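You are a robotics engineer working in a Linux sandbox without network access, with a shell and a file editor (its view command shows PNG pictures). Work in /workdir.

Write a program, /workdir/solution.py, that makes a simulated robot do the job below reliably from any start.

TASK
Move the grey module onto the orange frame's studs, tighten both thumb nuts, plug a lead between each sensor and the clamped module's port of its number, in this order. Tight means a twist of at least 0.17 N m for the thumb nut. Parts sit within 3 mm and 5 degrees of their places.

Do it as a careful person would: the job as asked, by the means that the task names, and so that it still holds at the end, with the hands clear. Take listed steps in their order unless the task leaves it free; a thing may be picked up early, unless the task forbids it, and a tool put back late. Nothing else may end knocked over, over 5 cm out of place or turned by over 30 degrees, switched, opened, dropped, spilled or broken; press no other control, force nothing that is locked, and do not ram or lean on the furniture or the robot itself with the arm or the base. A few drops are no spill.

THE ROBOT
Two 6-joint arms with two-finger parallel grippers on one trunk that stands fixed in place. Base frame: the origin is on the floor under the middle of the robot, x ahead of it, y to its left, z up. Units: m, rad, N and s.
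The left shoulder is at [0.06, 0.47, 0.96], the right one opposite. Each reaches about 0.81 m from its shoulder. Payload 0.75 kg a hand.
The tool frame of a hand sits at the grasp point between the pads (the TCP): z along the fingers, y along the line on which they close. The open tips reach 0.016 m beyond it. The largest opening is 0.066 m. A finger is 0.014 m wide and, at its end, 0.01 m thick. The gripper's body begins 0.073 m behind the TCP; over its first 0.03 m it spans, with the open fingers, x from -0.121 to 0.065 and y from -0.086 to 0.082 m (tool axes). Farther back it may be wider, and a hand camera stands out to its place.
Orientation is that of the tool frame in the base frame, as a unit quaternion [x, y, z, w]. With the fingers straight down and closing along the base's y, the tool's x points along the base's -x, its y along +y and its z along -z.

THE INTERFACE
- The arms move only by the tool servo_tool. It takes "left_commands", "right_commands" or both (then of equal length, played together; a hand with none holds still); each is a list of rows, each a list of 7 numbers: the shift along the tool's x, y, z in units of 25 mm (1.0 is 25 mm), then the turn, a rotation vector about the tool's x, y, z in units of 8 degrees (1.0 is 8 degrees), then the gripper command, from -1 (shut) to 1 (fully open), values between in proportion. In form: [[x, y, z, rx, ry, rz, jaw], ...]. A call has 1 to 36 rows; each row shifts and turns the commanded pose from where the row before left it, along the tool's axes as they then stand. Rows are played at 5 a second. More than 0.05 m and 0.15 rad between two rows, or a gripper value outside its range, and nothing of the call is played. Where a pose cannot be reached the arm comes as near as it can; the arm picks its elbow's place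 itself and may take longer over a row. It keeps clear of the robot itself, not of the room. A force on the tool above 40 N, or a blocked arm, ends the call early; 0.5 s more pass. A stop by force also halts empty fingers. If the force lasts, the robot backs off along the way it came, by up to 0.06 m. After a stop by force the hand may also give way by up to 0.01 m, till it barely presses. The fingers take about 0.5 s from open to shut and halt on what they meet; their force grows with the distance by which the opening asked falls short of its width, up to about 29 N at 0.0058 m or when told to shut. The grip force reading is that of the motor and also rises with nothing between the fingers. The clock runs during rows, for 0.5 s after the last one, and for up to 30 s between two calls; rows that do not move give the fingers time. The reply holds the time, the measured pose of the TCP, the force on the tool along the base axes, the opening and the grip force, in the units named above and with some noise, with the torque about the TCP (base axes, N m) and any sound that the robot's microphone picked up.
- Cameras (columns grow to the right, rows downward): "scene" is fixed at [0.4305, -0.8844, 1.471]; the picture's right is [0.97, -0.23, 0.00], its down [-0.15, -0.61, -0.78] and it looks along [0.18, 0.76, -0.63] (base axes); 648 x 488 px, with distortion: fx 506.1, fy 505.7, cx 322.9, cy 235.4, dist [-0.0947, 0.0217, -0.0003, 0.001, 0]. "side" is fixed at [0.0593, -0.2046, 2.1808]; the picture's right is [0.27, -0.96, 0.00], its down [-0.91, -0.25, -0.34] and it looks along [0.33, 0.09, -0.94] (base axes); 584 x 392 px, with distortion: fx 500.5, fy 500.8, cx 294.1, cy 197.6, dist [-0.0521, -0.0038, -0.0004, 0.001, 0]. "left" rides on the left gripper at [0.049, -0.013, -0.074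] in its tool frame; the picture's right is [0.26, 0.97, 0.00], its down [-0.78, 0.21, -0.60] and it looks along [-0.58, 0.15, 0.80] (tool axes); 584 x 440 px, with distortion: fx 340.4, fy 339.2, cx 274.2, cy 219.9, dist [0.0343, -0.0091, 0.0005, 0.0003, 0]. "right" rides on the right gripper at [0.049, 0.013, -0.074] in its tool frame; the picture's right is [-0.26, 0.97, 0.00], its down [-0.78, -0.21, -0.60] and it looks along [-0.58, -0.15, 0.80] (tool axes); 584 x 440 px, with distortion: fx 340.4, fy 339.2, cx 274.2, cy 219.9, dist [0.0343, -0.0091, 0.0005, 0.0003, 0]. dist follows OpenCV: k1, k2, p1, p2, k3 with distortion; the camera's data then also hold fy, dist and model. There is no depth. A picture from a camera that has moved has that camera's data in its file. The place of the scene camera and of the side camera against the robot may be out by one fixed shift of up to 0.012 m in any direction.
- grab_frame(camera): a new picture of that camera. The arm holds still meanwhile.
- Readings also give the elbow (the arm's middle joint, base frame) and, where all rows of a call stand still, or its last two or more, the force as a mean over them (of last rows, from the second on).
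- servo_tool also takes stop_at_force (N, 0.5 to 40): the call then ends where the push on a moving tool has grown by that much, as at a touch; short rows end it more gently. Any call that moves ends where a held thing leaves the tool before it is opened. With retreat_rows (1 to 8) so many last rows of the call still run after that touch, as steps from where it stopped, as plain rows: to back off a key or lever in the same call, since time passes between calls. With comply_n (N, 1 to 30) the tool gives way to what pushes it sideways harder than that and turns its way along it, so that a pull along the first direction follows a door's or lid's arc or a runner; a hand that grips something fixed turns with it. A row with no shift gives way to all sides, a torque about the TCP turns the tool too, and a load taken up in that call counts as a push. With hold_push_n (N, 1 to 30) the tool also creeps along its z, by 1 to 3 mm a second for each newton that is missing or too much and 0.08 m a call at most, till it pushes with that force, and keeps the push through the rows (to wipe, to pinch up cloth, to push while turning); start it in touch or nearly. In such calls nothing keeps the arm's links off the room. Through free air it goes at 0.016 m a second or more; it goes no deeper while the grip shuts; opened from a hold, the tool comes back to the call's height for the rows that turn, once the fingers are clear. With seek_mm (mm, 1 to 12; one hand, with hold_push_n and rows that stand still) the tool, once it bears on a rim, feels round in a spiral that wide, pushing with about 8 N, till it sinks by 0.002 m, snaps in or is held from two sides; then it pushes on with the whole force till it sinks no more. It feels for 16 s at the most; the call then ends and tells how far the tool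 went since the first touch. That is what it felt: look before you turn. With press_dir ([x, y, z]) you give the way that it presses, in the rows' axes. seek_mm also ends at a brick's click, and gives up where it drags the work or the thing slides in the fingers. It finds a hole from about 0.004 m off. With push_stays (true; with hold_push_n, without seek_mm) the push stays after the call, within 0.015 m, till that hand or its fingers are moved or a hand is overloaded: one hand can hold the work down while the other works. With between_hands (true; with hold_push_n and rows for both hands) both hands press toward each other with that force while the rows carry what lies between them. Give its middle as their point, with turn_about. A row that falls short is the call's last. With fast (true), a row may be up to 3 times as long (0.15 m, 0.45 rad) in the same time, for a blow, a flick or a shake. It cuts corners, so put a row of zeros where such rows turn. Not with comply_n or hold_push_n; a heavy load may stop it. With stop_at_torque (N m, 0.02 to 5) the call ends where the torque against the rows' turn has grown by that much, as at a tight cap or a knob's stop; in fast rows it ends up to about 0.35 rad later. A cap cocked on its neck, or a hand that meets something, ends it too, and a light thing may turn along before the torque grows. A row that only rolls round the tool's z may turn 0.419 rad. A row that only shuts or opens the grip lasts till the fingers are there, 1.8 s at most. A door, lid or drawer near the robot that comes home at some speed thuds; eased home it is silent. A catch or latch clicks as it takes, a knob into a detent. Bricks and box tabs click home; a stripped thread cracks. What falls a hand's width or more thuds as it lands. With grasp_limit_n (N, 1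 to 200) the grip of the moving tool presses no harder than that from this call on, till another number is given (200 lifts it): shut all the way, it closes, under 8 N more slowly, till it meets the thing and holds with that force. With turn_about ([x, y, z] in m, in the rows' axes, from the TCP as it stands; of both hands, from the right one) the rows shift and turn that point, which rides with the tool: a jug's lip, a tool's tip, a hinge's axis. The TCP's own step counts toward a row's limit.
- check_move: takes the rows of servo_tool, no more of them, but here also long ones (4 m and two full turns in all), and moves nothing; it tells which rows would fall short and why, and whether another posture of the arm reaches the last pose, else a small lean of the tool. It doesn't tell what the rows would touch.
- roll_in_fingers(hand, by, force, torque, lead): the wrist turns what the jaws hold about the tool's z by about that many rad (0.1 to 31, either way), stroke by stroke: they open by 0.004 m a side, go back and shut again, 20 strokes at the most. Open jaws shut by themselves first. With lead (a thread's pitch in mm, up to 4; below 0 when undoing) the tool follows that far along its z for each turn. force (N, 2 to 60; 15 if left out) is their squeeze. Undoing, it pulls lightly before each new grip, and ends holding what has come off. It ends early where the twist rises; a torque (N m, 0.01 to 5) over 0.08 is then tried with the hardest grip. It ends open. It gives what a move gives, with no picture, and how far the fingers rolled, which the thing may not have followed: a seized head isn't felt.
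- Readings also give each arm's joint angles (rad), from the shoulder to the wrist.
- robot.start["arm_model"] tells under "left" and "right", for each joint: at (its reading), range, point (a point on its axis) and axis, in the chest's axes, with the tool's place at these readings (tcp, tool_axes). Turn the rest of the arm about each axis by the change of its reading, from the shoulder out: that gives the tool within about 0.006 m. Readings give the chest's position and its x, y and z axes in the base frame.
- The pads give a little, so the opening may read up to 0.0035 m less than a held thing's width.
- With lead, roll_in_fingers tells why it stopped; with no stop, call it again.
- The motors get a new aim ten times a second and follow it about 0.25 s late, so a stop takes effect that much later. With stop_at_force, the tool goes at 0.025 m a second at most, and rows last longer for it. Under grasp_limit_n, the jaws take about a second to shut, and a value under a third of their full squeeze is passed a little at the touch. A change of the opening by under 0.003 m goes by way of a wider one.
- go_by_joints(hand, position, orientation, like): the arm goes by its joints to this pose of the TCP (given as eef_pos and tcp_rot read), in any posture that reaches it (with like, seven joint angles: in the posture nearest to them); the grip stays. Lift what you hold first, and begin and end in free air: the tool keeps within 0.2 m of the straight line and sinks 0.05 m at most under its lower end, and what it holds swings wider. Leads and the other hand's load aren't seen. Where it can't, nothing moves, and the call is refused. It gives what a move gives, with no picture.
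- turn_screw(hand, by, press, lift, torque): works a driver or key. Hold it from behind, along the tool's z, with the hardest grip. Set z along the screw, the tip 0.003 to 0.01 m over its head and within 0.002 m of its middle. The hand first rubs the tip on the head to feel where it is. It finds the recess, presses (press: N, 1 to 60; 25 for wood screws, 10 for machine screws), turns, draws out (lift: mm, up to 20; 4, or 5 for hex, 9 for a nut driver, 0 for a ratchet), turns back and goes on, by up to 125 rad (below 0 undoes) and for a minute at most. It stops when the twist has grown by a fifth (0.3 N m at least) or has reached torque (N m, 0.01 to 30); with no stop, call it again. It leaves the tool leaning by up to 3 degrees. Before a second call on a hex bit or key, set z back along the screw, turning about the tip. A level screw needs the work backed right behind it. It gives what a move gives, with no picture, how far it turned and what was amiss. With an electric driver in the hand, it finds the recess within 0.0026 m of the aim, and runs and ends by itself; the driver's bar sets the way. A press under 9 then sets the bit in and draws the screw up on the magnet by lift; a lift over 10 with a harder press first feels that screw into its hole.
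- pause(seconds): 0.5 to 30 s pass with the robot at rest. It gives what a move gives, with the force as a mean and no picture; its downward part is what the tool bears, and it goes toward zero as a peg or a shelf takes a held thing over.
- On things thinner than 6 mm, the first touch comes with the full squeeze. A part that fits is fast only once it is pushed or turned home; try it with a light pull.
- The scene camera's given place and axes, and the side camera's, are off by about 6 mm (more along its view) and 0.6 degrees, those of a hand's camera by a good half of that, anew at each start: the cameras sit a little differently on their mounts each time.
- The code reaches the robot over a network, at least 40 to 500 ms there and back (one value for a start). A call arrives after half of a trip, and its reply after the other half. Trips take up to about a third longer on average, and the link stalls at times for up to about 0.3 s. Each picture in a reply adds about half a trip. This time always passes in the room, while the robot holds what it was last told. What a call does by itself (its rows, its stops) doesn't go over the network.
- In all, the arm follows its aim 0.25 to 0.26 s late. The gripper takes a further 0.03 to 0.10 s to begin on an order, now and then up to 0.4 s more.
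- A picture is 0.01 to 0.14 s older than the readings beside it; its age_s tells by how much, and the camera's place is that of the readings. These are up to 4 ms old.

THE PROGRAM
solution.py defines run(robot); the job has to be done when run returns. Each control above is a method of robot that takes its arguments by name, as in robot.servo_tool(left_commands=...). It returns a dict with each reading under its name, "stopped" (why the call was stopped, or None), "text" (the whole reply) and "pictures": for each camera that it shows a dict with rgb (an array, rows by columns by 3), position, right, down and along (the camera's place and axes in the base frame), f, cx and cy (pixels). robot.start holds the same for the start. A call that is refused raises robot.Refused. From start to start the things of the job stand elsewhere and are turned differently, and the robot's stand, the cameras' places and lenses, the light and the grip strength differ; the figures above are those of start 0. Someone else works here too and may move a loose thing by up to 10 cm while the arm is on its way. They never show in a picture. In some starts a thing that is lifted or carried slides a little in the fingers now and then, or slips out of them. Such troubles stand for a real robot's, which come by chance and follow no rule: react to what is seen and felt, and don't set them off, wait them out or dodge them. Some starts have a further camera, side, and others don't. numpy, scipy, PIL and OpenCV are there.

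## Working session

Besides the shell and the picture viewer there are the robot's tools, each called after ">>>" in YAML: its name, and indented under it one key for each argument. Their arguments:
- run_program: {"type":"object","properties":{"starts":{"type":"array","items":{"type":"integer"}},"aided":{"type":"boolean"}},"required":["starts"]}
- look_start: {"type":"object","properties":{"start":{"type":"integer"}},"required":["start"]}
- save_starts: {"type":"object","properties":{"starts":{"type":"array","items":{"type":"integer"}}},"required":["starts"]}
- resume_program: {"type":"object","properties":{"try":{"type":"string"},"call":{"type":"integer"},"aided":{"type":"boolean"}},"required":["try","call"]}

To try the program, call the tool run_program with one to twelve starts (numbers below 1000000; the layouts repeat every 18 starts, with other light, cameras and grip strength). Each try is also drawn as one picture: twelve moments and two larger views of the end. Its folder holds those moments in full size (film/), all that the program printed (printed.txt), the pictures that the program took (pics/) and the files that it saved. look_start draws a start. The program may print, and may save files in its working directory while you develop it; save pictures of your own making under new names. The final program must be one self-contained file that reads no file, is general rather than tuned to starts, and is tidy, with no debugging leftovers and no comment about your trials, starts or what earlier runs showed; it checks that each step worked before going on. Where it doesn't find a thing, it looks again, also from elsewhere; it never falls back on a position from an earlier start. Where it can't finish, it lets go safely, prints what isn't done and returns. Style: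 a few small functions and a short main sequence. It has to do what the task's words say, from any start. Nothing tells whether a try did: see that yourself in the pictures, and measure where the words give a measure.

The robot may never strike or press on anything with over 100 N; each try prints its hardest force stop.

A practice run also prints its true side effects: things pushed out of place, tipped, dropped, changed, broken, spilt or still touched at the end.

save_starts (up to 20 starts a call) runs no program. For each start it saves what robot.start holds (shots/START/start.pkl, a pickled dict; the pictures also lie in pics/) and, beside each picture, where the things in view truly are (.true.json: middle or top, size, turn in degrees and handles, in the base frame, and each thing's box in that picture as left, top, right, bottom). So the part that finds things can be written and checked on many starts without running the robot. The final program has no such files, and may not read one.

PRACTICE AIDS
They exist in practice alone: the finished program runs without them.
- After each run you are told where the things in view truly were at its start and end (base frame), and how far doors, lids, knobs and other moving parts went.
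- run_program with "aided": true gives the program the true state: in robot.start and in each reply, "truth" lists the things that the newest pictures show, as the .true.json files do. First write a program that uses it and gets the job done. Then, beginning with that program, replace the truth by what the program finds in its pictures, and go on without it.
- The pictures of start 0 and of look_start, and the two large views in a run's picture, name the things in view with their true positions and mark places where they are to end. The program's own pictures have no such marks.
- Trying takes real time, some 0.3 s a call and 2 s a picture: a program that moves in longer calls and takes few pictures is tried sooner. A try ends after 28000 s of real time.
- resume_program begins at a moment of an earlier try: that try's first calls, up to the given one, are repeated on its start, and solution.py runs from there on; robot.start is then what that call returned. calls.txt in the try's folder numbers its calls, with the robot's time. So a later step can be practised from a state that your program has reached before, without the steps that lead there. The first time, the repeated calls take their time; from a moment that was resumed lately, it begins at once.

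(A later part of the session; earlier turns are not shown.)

```bash
cd /workdir && cat src/50_sight.py src/55_find.py src/60_job.py
```

```text
# ---------------------------------------------------------------- looking, and measuring the arms against the frame


def mounting(side):
    """Pose of a hand's camera in its tool, as built."""
    R = np.array([[.2555 * side, .9668, 0], [-.776, .205 * side, -.5965], [-.5767, .1524 * side, .8026]]).T
    return pose(Rotation.from_matrix(R).as_matrix(), (.0485, -.013 * side, -.074))


def look(arm):
    """A new picture from an arm's camera, placed by the true pose of the hand."""
    view = View(arm.robot.grab_frame(camera=arm.hand)['pictures'][arm.hand])
    view.arm, view.reading, view.rounding, view.gape = arm, arm.reading, arm.rounding, arm.width
    view.T = arm.pose @ arm.lens
    for hull in finger_hulls(arm.width):
        view.cover(apply(inv(arm.lens), hull))
    return view


def measure_lens(arm, views):
    """Finds how the camera sits on the hand from where it sees the fingers."""
    steps, built = [], mounting(arm.side)
    for view in views:
        bare = View.__new__(View)
        bare.__dict__.update(view.__dict__, T=np.eye(4), free=np.ones_like(view.free))
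        fit = Fit([bare], lambda eye: finger_edges(view.gape), inv(built), spread(.004, .005), (25, 16, 10, 6, 4, 3, 2, 2))
        steps.append((fit.support, gap(inv(fit.T), built)))
    best = max(support for support, _ in steps)
    return nudged(built, np.median([step for support, step in steps if support > .9 * best], 0))


def best_pose(arm, poses, costs=0., margin=.015, opening=None, alone=False):
    """Index of the pose that is reached best, or None; clear of things, joints off their limits, little travel."""
    qs = np.array([arm.joints_for(T) for T in poses]).reshape(-1, 6)
    cost = costs + 4 * np.maximum(.3 - arm.slack(qs), 0) + .05 * np.abs(qs - arm.joints).sum(1)
    for k in np.argsort(cost):
        if arm.slack(qs[k]) > 0 and arm.clearance(qs[k], opening, alone)[0] > margin:
            return k
    return None


def eyeing(arm, R, target, distance):
    """The tool's pose with axes R from which its camera sees a target just beyond the fingertips."""
    return pose(R, target - R @ (mounting(arm.side)[:3, 3] + unit([-.36, .1 * arm.side, .93]) * distance))


def face(arm, target, distance, turn=0., tilt=25 * DEG, roll=0.):
    """Points a hand's camera at a target, as near to the given way (turn: off the line from the shoulder) as it can."""
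    changes = np.array(list(itertools.product((0, -20, 20, -40, 40), (0, 12, -12, 25, 40), (0, -40, 40, 90, -90), (0, 20, 40))))
    poses = []
    for more_turn, more_tilt, more_roll, farther in changes:
        R = leaning(heading(target - arm.shoulder) + turn + more_turn * DEG, tilt + more_tilt * DEG, roll + more_roll * DEG)
        poses.append(eyeing(arm, R, target, distance * (1 + farther / 100)))
    k = best_pose(arm, poses, np.abs(changes) @ [.01, .015, .005, .02], margin=.035)
    if k is None:
        raise Trouble('the %s camera cannot be brought to bear' % arm.hand)
    arm.move(poses[k])
    return look(arm)


def overhead(view, z, centre, half, step):
    """Grid of points on a level plane; rows run along x, columns along y."""
    xs, ys = (np.arange(c - h, c + h, step) for c, h in zip(centre, np.broadcast_to(half, 2)))
    return np.stack(np.broadcast_arrays(xs[:, None], ys, z), -1)


def matches(features, seen, grid, pattern, radius, yaws, count, apart=None):
    """Best (score, pose) of a pattern, a function of a part's own x and y, on a map of features.

    Where the map has several layers, the one that fits worst counts."""
    step = grid[1, 0, 0] - grid[0, 0, 0]
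    x, y = np.mgrid[-int(radius / step):int(radius / step) + 1, -int(radius / step):int(radius / step) + 1] * step
    maps = np.atleast_3d(features * (seen if features.ndim == 2 else seen[..., None])).astype(np.float32)
    scores = []
    for yaw in yaws:
        kernel = np.atleast_3d(pattern(x * np.cos(yaw) + y * np.sin(yaw), y * np.cos(yaw) - x * np.sin(yaw)))
        kernel = (kernel / np.abs(kernel).sum((0, 1))).astype(np.float32)
        scores.append(np.min([cv2.filter2D(maps[..., k], -1, kernel[..., k], borderType=cv2.BORDER_CONSTANT)
                              for k in range(maps.shape[2])], 0))
    scores, found, near = np.array(scores), [], max(2, int((apart or radius / 3) / step))
    for _ in range(count):
        a, i, j = np.unravel_index(scores.argmax(), scores.shape)
        found.append((scores[a, i, j], flat(*grid[i, j], yaws[a])))
        scores[np.abs(wrap(yaws - yaws[a])) < 1, max(i - near, 0):i + near + 1, max(j - near, 0):j + near + 1] = -9
    return found


def inside(x, y, hx, hy):
    return (np.abs(x) < hx) & (np.abs(y) < hy)


def orange(view):
    r, g, b = np.moveaxis(view.rgb.astype(np.float32), 2, 0)
    return ((r > 1.45 * b + 12) & (r > 1.15 * g) & (r > .4 * view.white)).astype(np.float32)


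def frame_pattern(x, y):
    plate = 2. * inside(x, y, *PLATE) - inside(x, y, *(PLATE + .04))
    return plate - 3. * sum(inside(x + .066, y - sensor[1], .03, .016) for sensor in SENSORS)


def fit_frame(view, guess, covariance, rough=(18, 12, 8, 5)):
    start = Fit([view], lambda eye: frame_edges(eye, False), guess, covariance, rough).T if rough else None
    return Fit([view], frame_edges, guess, covariance, (4, 3, 2, 2), start)


def anchored(view):
    """Corrects the pose of a view's camera by what it shows of the frame."""
    frame = view.arm.room.frame
    fit = fit_frame(view, frame, carried(spread(1.2 * MM, .3 * DEG), view.T, frame[:3, 3]), (5,))
    say('anchor', mmdeg(gap(fit.T, frame)), int(fit.support))  #DEV
    if fit.support > 50:
        view.T = frame @ inv(fit.T) @ view.T
    return view


def find_frame(view, centre=(.5, 0, .78), half=.4):
    """The frame's fit in a view whose camera may be some degrees out."""
    grid = overhead(view, centre[2], centre[:2], half, .005)
    colour, seen = view.sample(2 * orange(view) - 1, grid)
    found = matches(colour, seen, grid, frame_pattern, .24, np.arange(0, 360, 6) * DEG, 4)
    fit = max((fit_frame(view, T, spread(.03, .07)) for _, T in found), key=lambda f: f.support)
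    return fit if fit.support > 110 and fit.share > .6 else None


class Calibration:
    """Joint offsets and camera mounts of both arms, and the frame's pose, from all sightings of the frame."""

    PRIOR = np.r_[np.tile(np.r_[[1.2 * DEG] * 3, [2.5 * DEG] * 3, [.6 * MM] * 3, [.15 * DEG] * 3], 2), 1, 1, 1, 1]

    def __init__(self, arms, room):
        self.arms, self.room, self.sightings, self.state = arms, room, [], np.zeros(28)
        self.lenses = [arm.lens for arm in arms]

    def predict(self, state, k, reading, rounding):
        own = state[12 * k:12 * k + 12]
        hand = shifted(self.arms[k].tool_at(reading + own[:6]), rounding)
        return hand @ nudged(self.lenses[k], own[6:]), flat(*state[24:])

    def add(self, view, fit):
        if not self.sightings:
            self.state[24:] = *fit.T[:3, 3], heading(fit.T[:3, 0])
        noise = inv(fit.information + 1e3 * np.eye(6)) + carried(spread(.35 * MM, .07 * DEG), view.T, fit.T[:3, 3])
        self.sightings = self.sightings[-39:] + [(self.arms.index(view.arm), view.reading, view.rounding,
                                                  inv(view.T) @ fit.T, np.linalg.cholesky(inv(noise)).T)]

    def solve(self):
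        for _ in range(3):
            H, b = np.diag(self.PRIOR ** -2.), -np.r_[self.state[:24], np.zeros(4)] / self.PRIOR ** 2
            for k, reading, rounding, C, weight in self.sightings:
                def miss(state):
                    camera, frame = self.predict(state, k, reading, rounding)
                    return weight @ gap(camera @ C, frame)
                r, J = miss(self.state), np.zeros((6, 28))
                for i in [*range(12 * k, 12 * k + 12), *range(24, 28)]:
                    J[:, i] = (miss(self.state + 1e-5 * np.eye(28)[i]) - r) / 1e-5
                trust = 1 / (1 + r @ r / 20) if len(self.sightings) > 6 else 1
                H, b = H + trust * J.T @ J, b - trust * J.T @ r
            self.state += np.linalg.solve(H, b)
        for k, arm in enumerate(self.arms):
            arm.offsets = self.state[12 * k:12 * k + 6].copy()
            arm.lens = nudged(self.lenses[k], self.state[12 * k + 6:12 * k + 12])
        self.room.set_frame(flat(*self.state[24:]))


# ---------------------------------------------------------------- finding the loose things


def best_fit(views, model, guesses, covariance, reaches=(8, 5, 3, 2)):
    return max((Fit(views, model, T, covariance, reaches) for T in guesses), key=lambda fit: fit.support)


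def contrast(view, grid, size):
    """Brightness on a grid against that of the surroundings, and where it is seen."""
    grey, seen = view.sample(view.channels[..., 0], grid)
    sigma = size / norm(grid[1, 0] - grid[0, 0])
    weight = seen.astype(np.float32)
    around = cv2.GaussianBlur(grey * weight, (0, 0), sigma) / (cv2.GaussianBlur(weight, (0, 0), sigma) + 1e-4)
    return np.clip((grey - around) / (around + .1), -.6, .6), seen


def module_pattern(x, y):
    ports = [np.hypot(x - px, y - py) for px, py, _ in PORTS]
    label = inside(x + .01535, y, .008, .062) * 1.
    body = inside(x, y, *BODY[1][:2]) * .25 - inside(x, y, *np.add(BODY[1][:2], .012)) * .25
    pattern = label - .45 * inside(x + .01535, y, .018, .07) + body + sum(1. * (r < .008) - 3.5 * (r < .0043) for r in ports)
    return pattern + .3 * inside(x, y, *BODY[1][:2])


def find_module(view, z, centre, half):
    """Fit of the module standing at height z near the centre, or None."""
    grid = overhead(view, z + BODY[1][2], centre[:2], np.add(half, .08), .002)
    found = matches(*contrast(view, grid, .03), grid, module_pattern, .085, np.arange(0, 360, 5) * DEG, 6)
    level, loose = spread([.006, .006, .003], [.01, .01, .06]), spread(.008, .1)
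    fit = best_fit([view], module_edges, [shifted(T, -BODY[1][2] * Z) for _, T in found], level)
    guesses = [fit.T, fit.T @ flat(0, 0, 0, np.pi)]
    fit = best_fit([view], module_edges, guesses, level)
    if fit.share < .65:
        top = pose(p=BODY[1][2] * Z)
        guesses = [T @ top @ pose(about(axis, a)) @ inv(top) for T in guesses for axis in (0, 1) for a in (-.12, .12)]
        fit = best_fit([view], module_edges, guesses + [fit.T], loose, (10, 8, 5, 3, 2))
    return fit if fit.support > 90 and fit.share > .52 else None


def yellow(view, vivid=.45, bright=.2):
    hue, saturation, value = np.moveaxis(cv2.cvtColor(view.rgb.astype(np.float32), cv2.COLOR_RGB2HSV), 2, 0)
    return ((hue > 31) & (hue < 70) & (saturation > vivid) & (value > bright * view.white)).astype(np.float32)


def nut_pattern(x, y):
    r = np.hypot(x, y)
    return 3. * (r < .0105) - (r > .015) * (r < .023)


def find_nuts(view, z, centre, half):
    """Places of the nuts that stand at height z near the centre."""
    grid = overhead(view, z + NUT_HEIGHT, centre[:2], np.add(half, .025), .0015)
    found = matches(*view.sample(2 * yellow(view, .22, .35) - 1, grid), grid, nut_pattern, .024, np.zeros(1), 5)
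    fits = [Fit([view], nut_edges, shifted(T, -NUT_HEIGHT * Z), spread([.004, .004, .002], .01), (5, 4, 3))
            for score, T in found if score > .7]
    places = []
    for fit in sorted(fits, key=lambda fit: -fit.support):
        if fit.support > 18 and all(norm(fit.T[:3, 3] - p) > .022 for p in places):
            places.append(fit.T[:3, 3])
    return places


def plug_pattern(x, y):
    """A plug seen from the side, from the end of its boot; the layers are brightness and yellowness."""
    body, ring, tip = inside(x - .019, y, .0105, .0055), inside(x - .0375, y, .0055, .0055), inside(x - .049, y, .004, .003)
    beside = inside(x - .019, np.abs(y) - .011, .011, .002) | inside(x - .052, np.abs(y) - .008, .005, .002)
    cable = inside(x + .007, y, .006, .0025)
    return np.dstack([.7 * beside + 1.4 * ring - body - tip, 1. * cable - .2 * inside(x - .011, y, .009, .004)])


def find_plugs(view, plane, half, yaws, covariance, count=10):
    """Fits of the plugs whose axes lie in a plane (z = 0 of that pose) near its origin."""
    grid = overhead(view, 0, (0, 0), half, .0015)
    light, seen = contrast(view, apply(plane, grid), .015)
    features = np.dstack([np.clip(3 * light, -1, 1), view.sample(yellow(view), apply(plane, grid))[0]])
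    fits = []
    for score, T in matches(features, seen, grid, plug_pattern, .06, yaws, count, .015):
        guess = plane @ T @ pose(about(1, -np.pi / 2), PLUG * X)
        pixel = norm(guess[:3, 3] - view.T[:3, 3]) / view.focal[0]
        if score > .1:
            fits.append(Fit([view], plug_edges, guess, covariance, np.maximum(np.array([6, 4, 2.5, 1.5]) * MM / pixel, (6, 4, 3, 3))))
    return [fit for fit in fits if fit.share > .58 and fit.support > 36]


def cable_end_pattern(x, y):
    return np.dstack([inside(x + .0065, y, .0065, .0019), inside(x - .0045, y, .0035, .003) | inside(x, np.abs(y) - .006, .003, .0015)]) * 1.


def edge_scores(view, E, poses, width=1.3 * MM):
    """A quick measure of how well some edges of a model show at each of these poses."""
    sides = [view.sample(view.channels, (E[:, :3] + s * width * E[:, 6:9]) @ poses[:, :3, :3].swapaxes(1, 2) + poses[:, None, :3, 3])
             for s in (-1, 1)]
    fall, seen = sides[0][0] - sides[1][0], sides[0][1] & sides[1][1]
    step = np.where(E[:, 9] == ANY, norm(fall, axis=2), np.where(E[:, 9] == LIGHT, fall[..., 0], fall[..., 1]) * E[:, 10])
    return (np.where(seen, np.clip(step / .15, -1, 1), .5) * np.where(E[:, 9] == ANY, 1, 1.5)).mean(1)


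def fit_plugs(view, guesses, covariance, count):
    """Fits from the likeliest guesses; these come in groups that show the same side to the camera."""
    eye, fits = view.T[:3, 3], []
    scores = [edge_scores(view, plug_edges(apply(inv(group[0]), eye))[::2], group) for group in guesses]
    for k in np.argsort([-score.max() for score in scores])[:count]:
        T = guesses[k][scores[k].argmax()]
        pixel = norm(T[:3, 3] - eye) / view.focal[0]
        fits.append(Fit([view], plug_edges, T, covariance, np.maximum(np.array([2.5, 2, 1.5, 1]) * MM / pixel, 3)))
    return fits


def cable_ends(view, near, half):
    """Poses, as far off as a point and near it, at which a cable ends that comes from above; x goes on its way."""
    grid, plane = overhead(view, 0, (0, 0), half + .015, .001), pose(axes_along(view.T[:3, 3] - near, -Z), near)
    cable, seen = view.sample(yellow(view), apply(plane, grid))
    ends = matches(np.dstack([1.1 * cable, 1 - 2 * cable]), seen | True, grid, cable_end_pattern, .014, np.arange(-70, 71, 10) * DEG, 8, .009)
    return [plane @ T for score, T in sorted(ends, key=lambda end: .15 * norm(end[1][:3, 3]) / half - end[0]) if score > .65]


def find_free_plug(view, near, half):
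    """Fit of a plug that hangs, perhaps askew, with the end of its boot near a point; or None."""
    eye, fits = view.T[:3, 3], []
    for end in cable_ends(view, near, half)[:3] + [pose(axes_along(eye - near, -Z), near)]:
        ray, way = unit(end[:3, 3] - eye), end[:3, 0]
        turns = np.array([pose(rot(ray * angle), step * way) for angle in np.arange(-39, 40, 3) * DEG for step in (-.0025, 0, .0025)])
        upright = axes_along(np.cross(ray, np.cross(ray, way)), ray)
        guesses = [pose(p=eye + ray * depth) @ turns @ pose(upright @ about(1, pitch)) @ pose(p=-PLUG * Z)
                   for depth in norm(near - eye) + np.linspace(-half, half, 7) * .8 for pitch in np.arange(-64, 65, 8) * DEG]
        fits += [fit for fit in fit_plugs(view, guesses, spread(.008, .2), 14) if fit.share > .6 and fit.support > 40]
        if any(fit.share > .78 for fit in fits):
            break
    return max(fits, default=None, key=lambda fit: fit.support - 4 * (norm(apply(fit.T, PLUG * Z) - near) / half) ** 2 + 6 * fit.T[2, 2])


def digit_scores(view, frame):
    """How much each sensor's label looks like each of the numbers 1 to 4."""
    strokes = ([4, 9, 14, 4, 14, 34, 4, 34, 23, 34], [5, 10, 9, 4, 18, 4, 22, 10, 19, 18, 5, 32, 5, 34, 23, 34],
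               [5, 9, 9, 4, 18, 4, 22, 10, 17, 18, 11, 18, 17, 18, 23, 25, 19, 33, 9, 34, 4, 28], [19, 35, 19, 4, 3, 27, 25, 27])
    digits = [cv2.GaussianBlur(cv2.polylines(np.ones((39, 28), np.float32), [np.reshape(s, (-1, 2))], False, 0, 4), (0, 0), 1.2)
              for s in strokes]
    grids = [apply(frame, overhead(view, 0, label[:2], (.011, .009), .0005)[::-1, ::-1]) for label in SENSOR_LABELS]
    return np.array([[cv2.matchTemplate(patch, digit, cv2.TM_CCOEFF_NORMED).max() * seen.all() for digit in digits]
                     for patch, seen in (view.sample(view.channels[..., 0], grid) for grid in grids)])


# ---------------------------------------------------------------- the job


class Job:
    """The two arms and all that they have learnt."""

    def __init__(self, robot):
        self.robot, self.room = robot, Room(robot.start['chest position'])
        self.left, self.right = self.arms = [Arm(robot, hand, self.room) for hand in SIDE]
        self.left.other, self.right.other = self.right, self.left
        for arm in self.arms:
            arm.lens = mounting(arm.side)
        self.calibration, self.sensors, self.module = None, None, None
        self.nuts, self.turned, self.plugs, self.tried = [], {}, [], []


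def parking(arm):
    return pose(leaning(0, 0), arm.shoulder + [.24, -.06 * arm.side, .08])


def is_parked(arm):
    return np.abs(arm.joints_for(parking(arm)) - arm.joints).max() < .1


def park(arm):
    if not is_parked(arm):
        arm.move(parking(arm))


def first_sight(job):
    """Finds the frame from high up and measures the cameras' mounts on the way."""
    for arm in job.arms:
        park(arm)
    for target, roll in itertools.product(((.48, 0, .78), (.45, .15, .78), (.45, -.15, .78)), (0, 2.4)):
        views = []
        for arm in job.arms:
            views.append([look(arm), face(arm, np.array(target), .4, roll=roll)])
            park(arm)
            arm.lens = measure_lens(arm, views[-1])
        for arm, (_, view) in zip(job.arms, views):
            view.T = shifted(arm.tool_at(view.reading), view.rounding) @ arm.lens
        found = [(view, fit) for _, view in views if (fit := find_frame(view))]
        if found:
            return found
    raise Trouble('the orange frame is nowhere to be seen')


def survey(job):
    """Learns where the frame and its sensors are, and how far each joint's reading is off, by looking from many sides."""
    found = first_sight(job)
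    job.calibration = calibration = Calibration(job.arms, job.room)
    for view, fit in found:
        calibration.add(view, fit)
    calibration.solve()
    job.room.depth = job.room.frame[0, 3] + PLATE[0] + .02
    digits = np.zeros((4, 4))
    for arm in job.arms:
        good = 0
        for turn, tilt, roll, distance in ((0, 20, 0, .26), (30, 15, 80, .24), (-30, 55, 140, .24), (35, 60, -140, .22),
                                           (0, 30, -70, .2), (-25, 45, 0, .2), (20, 35, 40, .3), (-20, 25, -30, .3)):
            view = face(arm, job.room.frame[:3, 3], distance, turn * DEG, tilt * DEG, roll * DEG)
            fit = find_frame(view, job.room.frame[:3, 3], .3)
            if fit:
                calibration.add(view, fit)
                calibration.solve()
                digits = np.maximum(digits, digit_scores(view, fit.T))
                good += 1
            if good == 6:
                break
        if good < 4:
            raise Trouble('the %s camera does not make out the frame' % arm.hand)
        park(arm)
    order = list(max(itertools.permutations(range(4)), key=lambda order: digits[order, range(4)].sum()))
    say('labels', order, digits[order, range(4)])  #DEV
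    if np.sort(digits[order, range(4)])[1] < .75:
        raise Trouble('the numbers of the sensors cannot be read')
    job.sensors = apply(job.room.frame, SENSORS[order])
```

```bash
cd /workdir && cat src/61_fit_in.py src/62_module.py src/90_main.py harness.py e16.py
```

```text
# ---------------------------------------------------------------- putting a held part into its place


def bear_down(arm, goal, point, forces, near=1. * MM, step=3 * MM, up=Z):
    """Lowers a point of the tool toward where it is in `goal`, ever harder; gives the height that is left."""
    def height():
        return (apply(arm.pose, point) - apply(goal, point)) @ up

    for force in forces:
        for _ in range(12):
            before = height()
            arm.press(shifted(goal, max(before - step, 0) * up), point, -force * up)
            if step > 3 * MM: say('draw', round(height() * 1000, 1), arm.force, arm.other.force)  #DEV
            if height() < near:
                return height()
            if before - height() < step / 4 or not force:
                break
    return height()


def feel_in(arm, measure, rim, attempt, tries=14):
    """Tries a held part at the likeliest places till attempt(goal, point) gets it home.

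    measure() gives the tool's pose with the part at home, and the part's foot in the tool's axes."""
    spots = np.stack(np.mgrid[-12:13, -12:13], -1).reshape(-1, 2) * .4 * MM
    belief = np.exp(-.5 * (norm(spots, axis=1) / (1.3 * MM)) ** 2)
    reach = np.exp(-.5 * (norm(spots[:, None] - spots, axis=2) / (1.3 * MM)) ** 2)
    for _ in range(tries):
        home, point = measure()
        goal = shifted(home, [*spots[(reach @ belief).argmax()], 0])
        arm.settle(shifted(goal, (rim + .003) * Z), point, 1.2 * MM, 4)
        done = attempt(goal, point)
        touch = apply(arm.pose, point) - apply(home, point)
        say('peck', (goal - home)[:2, 3] * 1000, 'at', touch * 1000, done)  #DEV
        if done:
            return
        belief *= 1 - .8 * np.exp(-(norm(spots - touch[:2], axis=1) / (1.3 * MM)) ** 4)
        arm.press(arm.pose, point, 0 * Z)
        arm.slide(shifted(arm.pose, (rim + .005 - touch[2]) * Z))
    raise Trouble('the part does not go into its place')


def is_fast(arm, point):
    """Whether a held part stays in its place under a light pull."""
    before = arm.pose
    arm.press(shifted(before, .005 * Z), point, 3 * Z)
    rise = (apply(arm.pose, point) - apply(before, point))[2]
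    say('pull', round(rise * 1000, 1))  #DEV
    return rise < .003


def let_go(arm, opening=WIDEST, rise=.06):
    arm.press(arm.pose, (0, 0, 0), 0 * Z)
    arm.grip(opening)
    arm.slide(shifted(arm.pose, rise * Z))


def put_down(arm, T, opening=WIDEST):
    """Sets a held part down where the tool comes to pose T."""
    arm.move(shifted(T, .03 * Z), .6)
    arm.slide(shifted(T, .004 * Z))
    bear_down(arm, shifted(T, -.003 * Z), np.zeros(3), (0, 1, 3))
    let_go(arm, opening)


# ---------------------------------------------------------------- the module

MODULE_BALLS = np.array([(0, y, .026, .029) for y in (-.045, -.015, .015, .045)]
                        + [(x, y, .003, .006) for x in (-.02, .02) for y in (-.117, -.085, .085, .117)])


def search_places(job, arm, near=None):
    """Points to look at: round where a thing was last, then all over the arm's part of the table."""
    last = [] if near is None else [(*near[:2], job.room.table)]
    around = ((-.04, .3), (.1, .3), (.14, .15), (.08, .48), (-.1, .16), (-.08, .48), (0, 0))
    return np.array(last + [job.room.frame[:3, 3] + (x, y * arm.side, -PLATE_HEIGHT) for x, y in around])


def from_above(arm, point, distance, attempt=0):
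    return face(arm, np.asarray(point), distance, (0, .5, -.5)[attempt % 3], 32 * DEG, (2.6, -2.6)[attempt % 2] * arm.side)


def overview(job, arm, point, distance, attempt):
    """A view of a place from above, by this arm unless the place is on the other's side."""
    arm = arm if point[1] * arm.side > -.04 else arm.other
    park(arm.other)
    try:
        return from_above(arm, point, distance, attempt)
    except Trouble:
        return face(arm, point, distance + .12, tilt=60 * DEG)


def place_module(room, T):
    room.put('module', T, *BODY)
    room.put('flange', T, FLANGE * [-1, -1, 0], FLANGE)


def module_in(job, view, point, half):
    """Pose of the module in a view, standing on the table, the plate or the studs; or None."""
    plate = job.room.frame[2, 3]
    fits = [find_module(view, z, point, half) for z in (job.room.table, plate + .005)]
    fits = [Fit([view], module_edges, fit.T, spread(.01, .1), (4, 3, 2, 2)) for fit in fits if fit]
    return max(fits, key=lambda fit: fit.support).T if fits else None


def locate_module(job, near=None):
    arms = job.arms if near is None or near[1] > job.room.frame[1, 3] - .02 else job.arms[::-1]
    for arm in arms:
        park(arm.other)
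        for attempt, point in enumerate(search_places(job, arm, near)):
            T = module_in(job, from_above(arm, point, .33, attempt), point, .22)
            if T is not None:
                place_module(job.room, T)
                T = module_in(job, from_above(arm, T[:3, 3], .22, attempt), T[:3, 3], .05)
            if T is not None:
                place_module(job.room, T)
                return T
    raise Trouble('the module is nowhere to be seen')


def module_grips():
    """Tool poses in the module's axes that take its body across the width, and what each costs."""
    grips, costs = [], []
    for tilt, way, roll, along in itertools.product(np.r_[0:40:10, 40:61:5] * DEG, (1, -1), (0, np.pi), np.arange(5) * .0125):
        R = leaning(way * np.pi / 2, tilt, roll)
        grips.append(pose(R, np.array([0, -way * along, .025 + .004 * np.sin(tilt)]) - .008 * R[:, 2]))
        costs.append(.6 * tilt ** 2 + 25 * along)
    return grips, np.array(costs)


def grip_costs(job, arm, grips, T):
    """For each grip, what it costs this arm to come down on the module at T; infinite where it cannot."""
    boxes = dict(job.room.boxes)
    place_module(job.room, T)
    qs = np.array([[arm.joints_for(shifted(T @ G, lift * Z)) for G in grips] for lift in (0, .03, .06)])
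    room = np.min([arm.clearance(q, WIDEST, alone=True) for q in qs], 0)
    job.room.boxes = boxes
    free = arm.slack(qs).min(0)
    smooth = np.abs(qs[0] - qs[2]).max(1) < .8
    return np.where((free > .02) & (room > .0015) & smooth, 4 * np.maximum(.25 - free, 0) + 30 * np.maximum(.07 - free, 0), np.inf)


def module_plan(job, T):
    """The next carry (arm, grip, where to): to the studs, or to a stop from which an arm can get it there.

    At the end of an arm's reach the module goes onto the studs leaning back a little."""
    frame, (grips, costs) = job.room.frame, module_grips()
    leans, line = np.array([0, 3, 6, 9]) * DEG, HOLES[0, 0] * X
    seats = [frame @ SEAT @ pose(about(1, -a), line + (FLANGE[0] + line[0]) * a * Z) @ pose(p=-line) for a in leans]
    stops = [frame @ flat(.008, y, SEAT[2, 3]) for y in (.05, .02, -.02)]
    stops += [flat(*T[:3, 3], heading(T[:3, 0]) + turn) for turn in (1.5, -1.5)]
    places = seats + stops
    table = np.array([[grip_costs(job, arm, grips, place) for place in places + [T]] for arm in job.arms])
    legs = table[:, :, None] + table[:, None, :-1] + costs + .7
    onward = np.r_[8 * leans, np.full(len(stops), np.inf)]
    for _ in range(2):
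        onward[len(seats):] = (legs[:, len(seats):-1].min((0, 3)) + onward).min(1)
    total = legs[:, -1] + onward[:, None]
    if not np.isfinite(total.min()):
        raise Trouble('no grip gets the module to the studs')
    k, goal, grip = np.unravel_index(total.argmin(), total.shape)
    return job.arms[k], grips[grip], places[goal], goal < len(seats)


def pick_module(job, arm, T, grip):
    arm.grip(WIDEST)
    arm.move(shifted(T @ grip, .055 * Z))
    arm.settle(shifted(T @ grip, .045 * Z), within=2 * MM, tries=3)
    fit = Fit([look(arm)], module_edges, T, spread(.004, .03), (16, 10, 6, 4, 3))
    if fit.share < .4 or norm(gap(fit.T, T)[:3]) > .008:
        raise Trouble('the module is no longer where it was')
    arm.slide(T @ grip)
    if arm.settle(T @ grip, within=2 * MM, tries=3) < 5 * MM:
        arm.grip(0., grasp_limit_n=200)
    if abs(arm.width - 2 * BODY[1][0]) > .005:
        raise Trouble('the %s hand missed the module' % arm.hand)
    for name in ('module', 'flange'):
        job.room.boxes.pop(name, None)
    arm.carry(MODULE_BALLS, grip)
    arm.slide(shifted(arm.pose, .07 * Z))


def held_module(arm, grip):
    """The grip on the module as the other hand's camera shows it; the module can slide and swing between the pads."""
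    view, guess = anchored(look(arm.other)), arm.pose @ inv(grip)
    free = carried(spread([.006, .002, .006], [.012, .12, .012]), arm.pose, guess[:3, 3])
    starts = [arm.pose @ pose(about(1, a * DEG)) @ inv(grip) for a in (0, 4, -4, 9, -9, 15, -15)]
    starts += [guess @ pose(p=step) for step in (.007 * Y, -.007 * Y, -.007 * Z)]
    fit = max((Fit([view], module_edges, guess, free, (12, 8, 5, 3, 2), T) for T in starts), key=lambda f: f.support)
    say('held', mmdeg(gap(fit.T, guess)), int(fit.support), round(fit.share, 2))  #DEV
    return inv(fit.T) @ arm.pose if fit.support > 55 else grip


def carry_module(job, T):
    """One carry of the module."""
    arm, grip, place, last = module_plan(job, T)
    park(arm.other)
    pick_module(job, arm, T, grip)
    job.module = place

    def measure():
        seen = held_module(arm, grip)
        return place @ seen, apply(inv(seen), HOLES[0, 0] * X)

    try:
        arm.move(shifted(place @ grip, .04 * Z), .6)
        from_above(arm.other, place[:3, 3] + [0, -.06 * arm.side, .03], .21)
        if last:
            rim = job.room.frame[2, 3] + STUD_HEIGHT - apply(place, HOLES[0, 0] * X)[2]
            feel_in(arm, measure, rim, lambda goal, point: bear_down(arm, goal, point, (0, 2, 5, 8)) < 2.5 * MM)
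            let_go(arm)
        else:
            put_down(arm, measure()[0])
    finally:
        place_module(job.room, place)


def mount_module(job):
    seat = job.room.frame @ SEAT
    for _ in range(4):
        job.module = locate_module(job, None if job.module is None else job.module[:3, 3])
        miss = gap(job.module, seat)
        say('module at', job.module[:3, 3] * 1000, 'miss', mmdeg(miss), tr(job, 'module'))  #DEV
        if norm(miss[:3]) < .004 and norm(miss[3:]) < 2 * DEG:
            place_module(job.room, seat)
            return
        carry_module(job, job.module)
    raise Trouble('the module does not sit on the studs')


# ---------------------------------------------------------------- the main sequence


def free_hands(job, setbacks):
    """Puts back whatever the hands hold, and takes them out of the work."""
    for arm in job.arms:
        if arm.held:
            put_down(arm, arm.taken_at, min(arm.width + .02, WIDEST))
        elif not is_parked(arm):
            let_go(arm, np.clip(arm.width + .016, arm.opening, WIDEST), .05)


def persist(job, step, *arguments, recover=free_hands, tries=6):
    """Does a step, and takes it up anew when it goes wrong; tells whether it is done."""
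    for setbacks in range(1, tries + 1):
        try:
            step(job, *arguments)
            return True
        except (Trouble, job.robot.Refused) as trouble:
            print('%s: %s' % (step.__name__, trouble))
            film(job)  #DEV
        for _ in range(3):
            try:
                recover(job, setbacks)
                break
            except (Trouble, job.robot.Refused) as trouble:
                print('%s: %s' % (recover.__name__, trouble))
    return False
import pickle, time, traceback, sys, os
np.set_printoptions(precision=2, suppress=True, linewidth=170)
LOG, TAG, JOB, NCALL, FAULTS, STEP = [], [''], [None], [0], [], [0]
def tag(t): TAG[0] = t; say('--', t)
_print, SAY, MOVES = print, open('say.txt', 'w'), []
def say(*a): _print('[%d %.0fs]' % (NCALL[0], JOB[0].t if JOB[0] and hasattr(JOB[0], 't') else 0), *a, flush=True, file=SAY)
def print(*a): say('!!', *a); _print('[%d]' % NCALL[0], *a, flush=True)
_play = Arm.play
def play(self, aims, **options):
    e = dict(hand=self.hand, tag=TAG[0], aim0=self.aim.copy(), before=self.reading, aims=np.array(aims), strain=self.strain.copy(), options=options, held=self.held, offsets=self.offsets)
    MOVES.append(e)
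    for f in FAULTS:
        if f[:2] == [STEP[0], TAG[0]] and (a := getattr(JOB[0], f[2])).held:
            f[3] -= 1
            if f[3] == 0: say('FAULT', f); a.call('servo_tool', **{a.hand + '_commands': [[0] * 6 + [min(1, 2 * (a.width + .015) / WIDEST - 1)]] * 5 + [[0] * 6 + [-1]] * 3})
    try:
        r = _play(self, aims, **options); e.update(short=r['short'], torque=r[self.hand + '_wrist_torque']); return r
    finally: e.update(after=self.reading, n=NCALL[0], force=self.force, width=self.width)
Arm.play = play
def mmdeg(g): return np.round(g * np.r_[[1000] * 3, [57.3] * 3], 1)
_look = look
def look(arm):
    v = _look(arm)
    LOG.append(dict(tag=TAG[0], hand=arm.hand, n=NCALL[0], jpg=cv2.imencode('.png', v.rgb)[1], focal=v.focal, centre=v.centre, dist=v.dist, T=v.T, reading=v.reading,
                    rounding=v.rounding, gape=v.gape, lens=arm.lens, offsets=arm.offsets, pose=arm.pose, frame=arm.room.frame, truth=JOB[0].truth if JOB[0] else None))
    return v
class Spy:
    def __init__(s, robot): s.robot, s.start, s.Refused = robot, robot.start, robot.Refused
    def __getattr__(s, name):
        def call(**k):
            r = getattr(s.robot, name)(**k); NCALL[0] += 1
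            if JOB[0]:
                JOB[0].t = r.get('time', getattr(JOB[0], 't', 0))
                if 'truth' in r: JOB[0].truth = r['truth']
            if name != 'grab_frame':
                x = extra(r)
                if x: say(name, {a: b for a, b in k.items() if 'commands' not in a}, '|', x)
            return r
        return call
def extra(r): return ' / '.join(l for l in r['text'].split('\n') if not l.startswith(('time', 'left_', 'right_', 'chest', 'left joints', 'right joints', 'stops so far')))
def tr(job, name): return [np.round(np.array(t['centre']) * 1000) for t in job.truth or [] if name in t['name']]
def checkpoint(job, name):
    rb = job.robot; job.robot = None
    for a in job.arms: a.robot = None
    pickle.dump((job, NCALL[0]), open('ck_%s.pkl' % name, 'wb')) if False else pickle.dump((flatten(job), NCALL[0]), open('ck_%s.pkl' % name, 'wb'))
    job.robot = rb
    for a in job.arms: a.robot = rb
    print('CHECKPOINT', name, 'call', NCALL[0])
def flatten(job):
    c = job.calibration
    return dict(job={k: v for k, v in job.__dict__.items() if k not in ('robot', 'room', 'left', 'right', 'arms', 'calibration')}, room=job.room.__dict__,
                arms=[{k: v for k, v in a.__dict__.items() if k not in ('robot', 'room', 'other')} for a in job.arms],
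                cal={k: v for k, v in c.__dict__.items() if k not in ('arms', 'room')})
def restore(job, path):
    d, NCALL[0] = pickle.load(open(path, 'rb'))
    job.__dict__.update(d['job']); job.room.__dict__.update(d['room'])
    for a, x in zip(job.arms, d['arms']): a.__dict__.update(x); a.note(job.robot.start)
    JOB[0].t = job.robot.start['time']
    job.calibration = Calibration(job.arms, job.room); job.calibration.__dict__.update(d['cal'])
def run(robot):
    job = JOB[0] = Job(Spy(robot)); job.truth = job.truth0 = robot.start.get('truth'); t0 = time.process_time()
    try: experiment(job)
    except Exception: say(traceback.format_exc()); print(traceback.format_exc()[-500:])
    finally:
        pickle.dump(LOG, open('log.pkl', 'wb')); pickle.dump(MOVES, open('moves.pkl', 'wb')); print('cpu', round(time.process_time() - t0))
def start_no(): return int(os.getcwd().split('start')[-1].split('_')[0])
SURVEYS = {4: '009', 1: '009', 0: '019', 5: '019', 9: '019', 13: '019'}
def begin(job):
    if job.robot.start['time'] > 1: restore(job, '/workdir/runs/%s_start%d/ck_survey.pkl' % (SURVEYS[start_no()], start_no()))
    else: tag('survey'); survey(job); checkpoint(job, 'survey')
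def nut_truth(foot): return [(t['centre'][2], t['yaw']) for t in JOB[0].truth or [] if 'nut' in t['name'] and norm(t['centre'] - foot) < .03]
def plug_truth(T):
    P = [t for t in JOB[0].truth or [] if t['name'] == 'lead plug' and norm(t['centre'] - apply(T, .027 * Z)) < .04]
    return [('true', np.round((t['centre'] - apply(T, .027 * Z)) * 1000, 1), t['tilt'], 'est', round(between(T[:3, 2], Z) / DEG)) for t in P]
def film(job, n=1, cam='scene'):
    r = job.robot.grab_frame(camera=cam); say('film', [(t['centre'], t['tilt']) for t in job.truth or [] if t['name'] == 'lead plug' and t['centre'][2] > .76])
def experiment(job):
    s = start_no()
    FAULTS.extend({11: [[1, 'second', 'left', 1]], 9: [[2, 'sensor', 'right', 1]], 5: [[3, 'pinch', 'right', 1]]}.get(s, []))
    begin(job); tag('module'); persist(job, mount_module)
    job.shift = apply(job.room.frame @ SEAT, .023 * Z) - tr(job, 'module')[0] / 1000; say('shift', job.shift * 1000)
    if s in (0, 12, 8, 13):
        for arm in job.arms:
            tag('nut ' + arm.hand); print('NUT', arm.hand, persist(job, fit_nut, arm))
        return
    for n, (sensor, port) in enumerate(zip(job.sensors, apply(job.room.frame @ SEAT, PORTS))):
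        STEP[0] = n + 1
        if job.t < 1750: print('LEAD', n + 1, persist(job, fit_lead, sensor, port, recover=regroup, tries=3))
    tag('final'); job.room.put('arches', job.room.frame, (-.08, -.14, 0), (.08, .14, .17))
    for arm in job.arms[::-1]:
        for turn in (-.4, .4): face(arm, job.room.frame[:3, 3] + (0, 0, .06), .24, turn, 60 * DEG, np.pi)
        park(arm)
    film(job)
```

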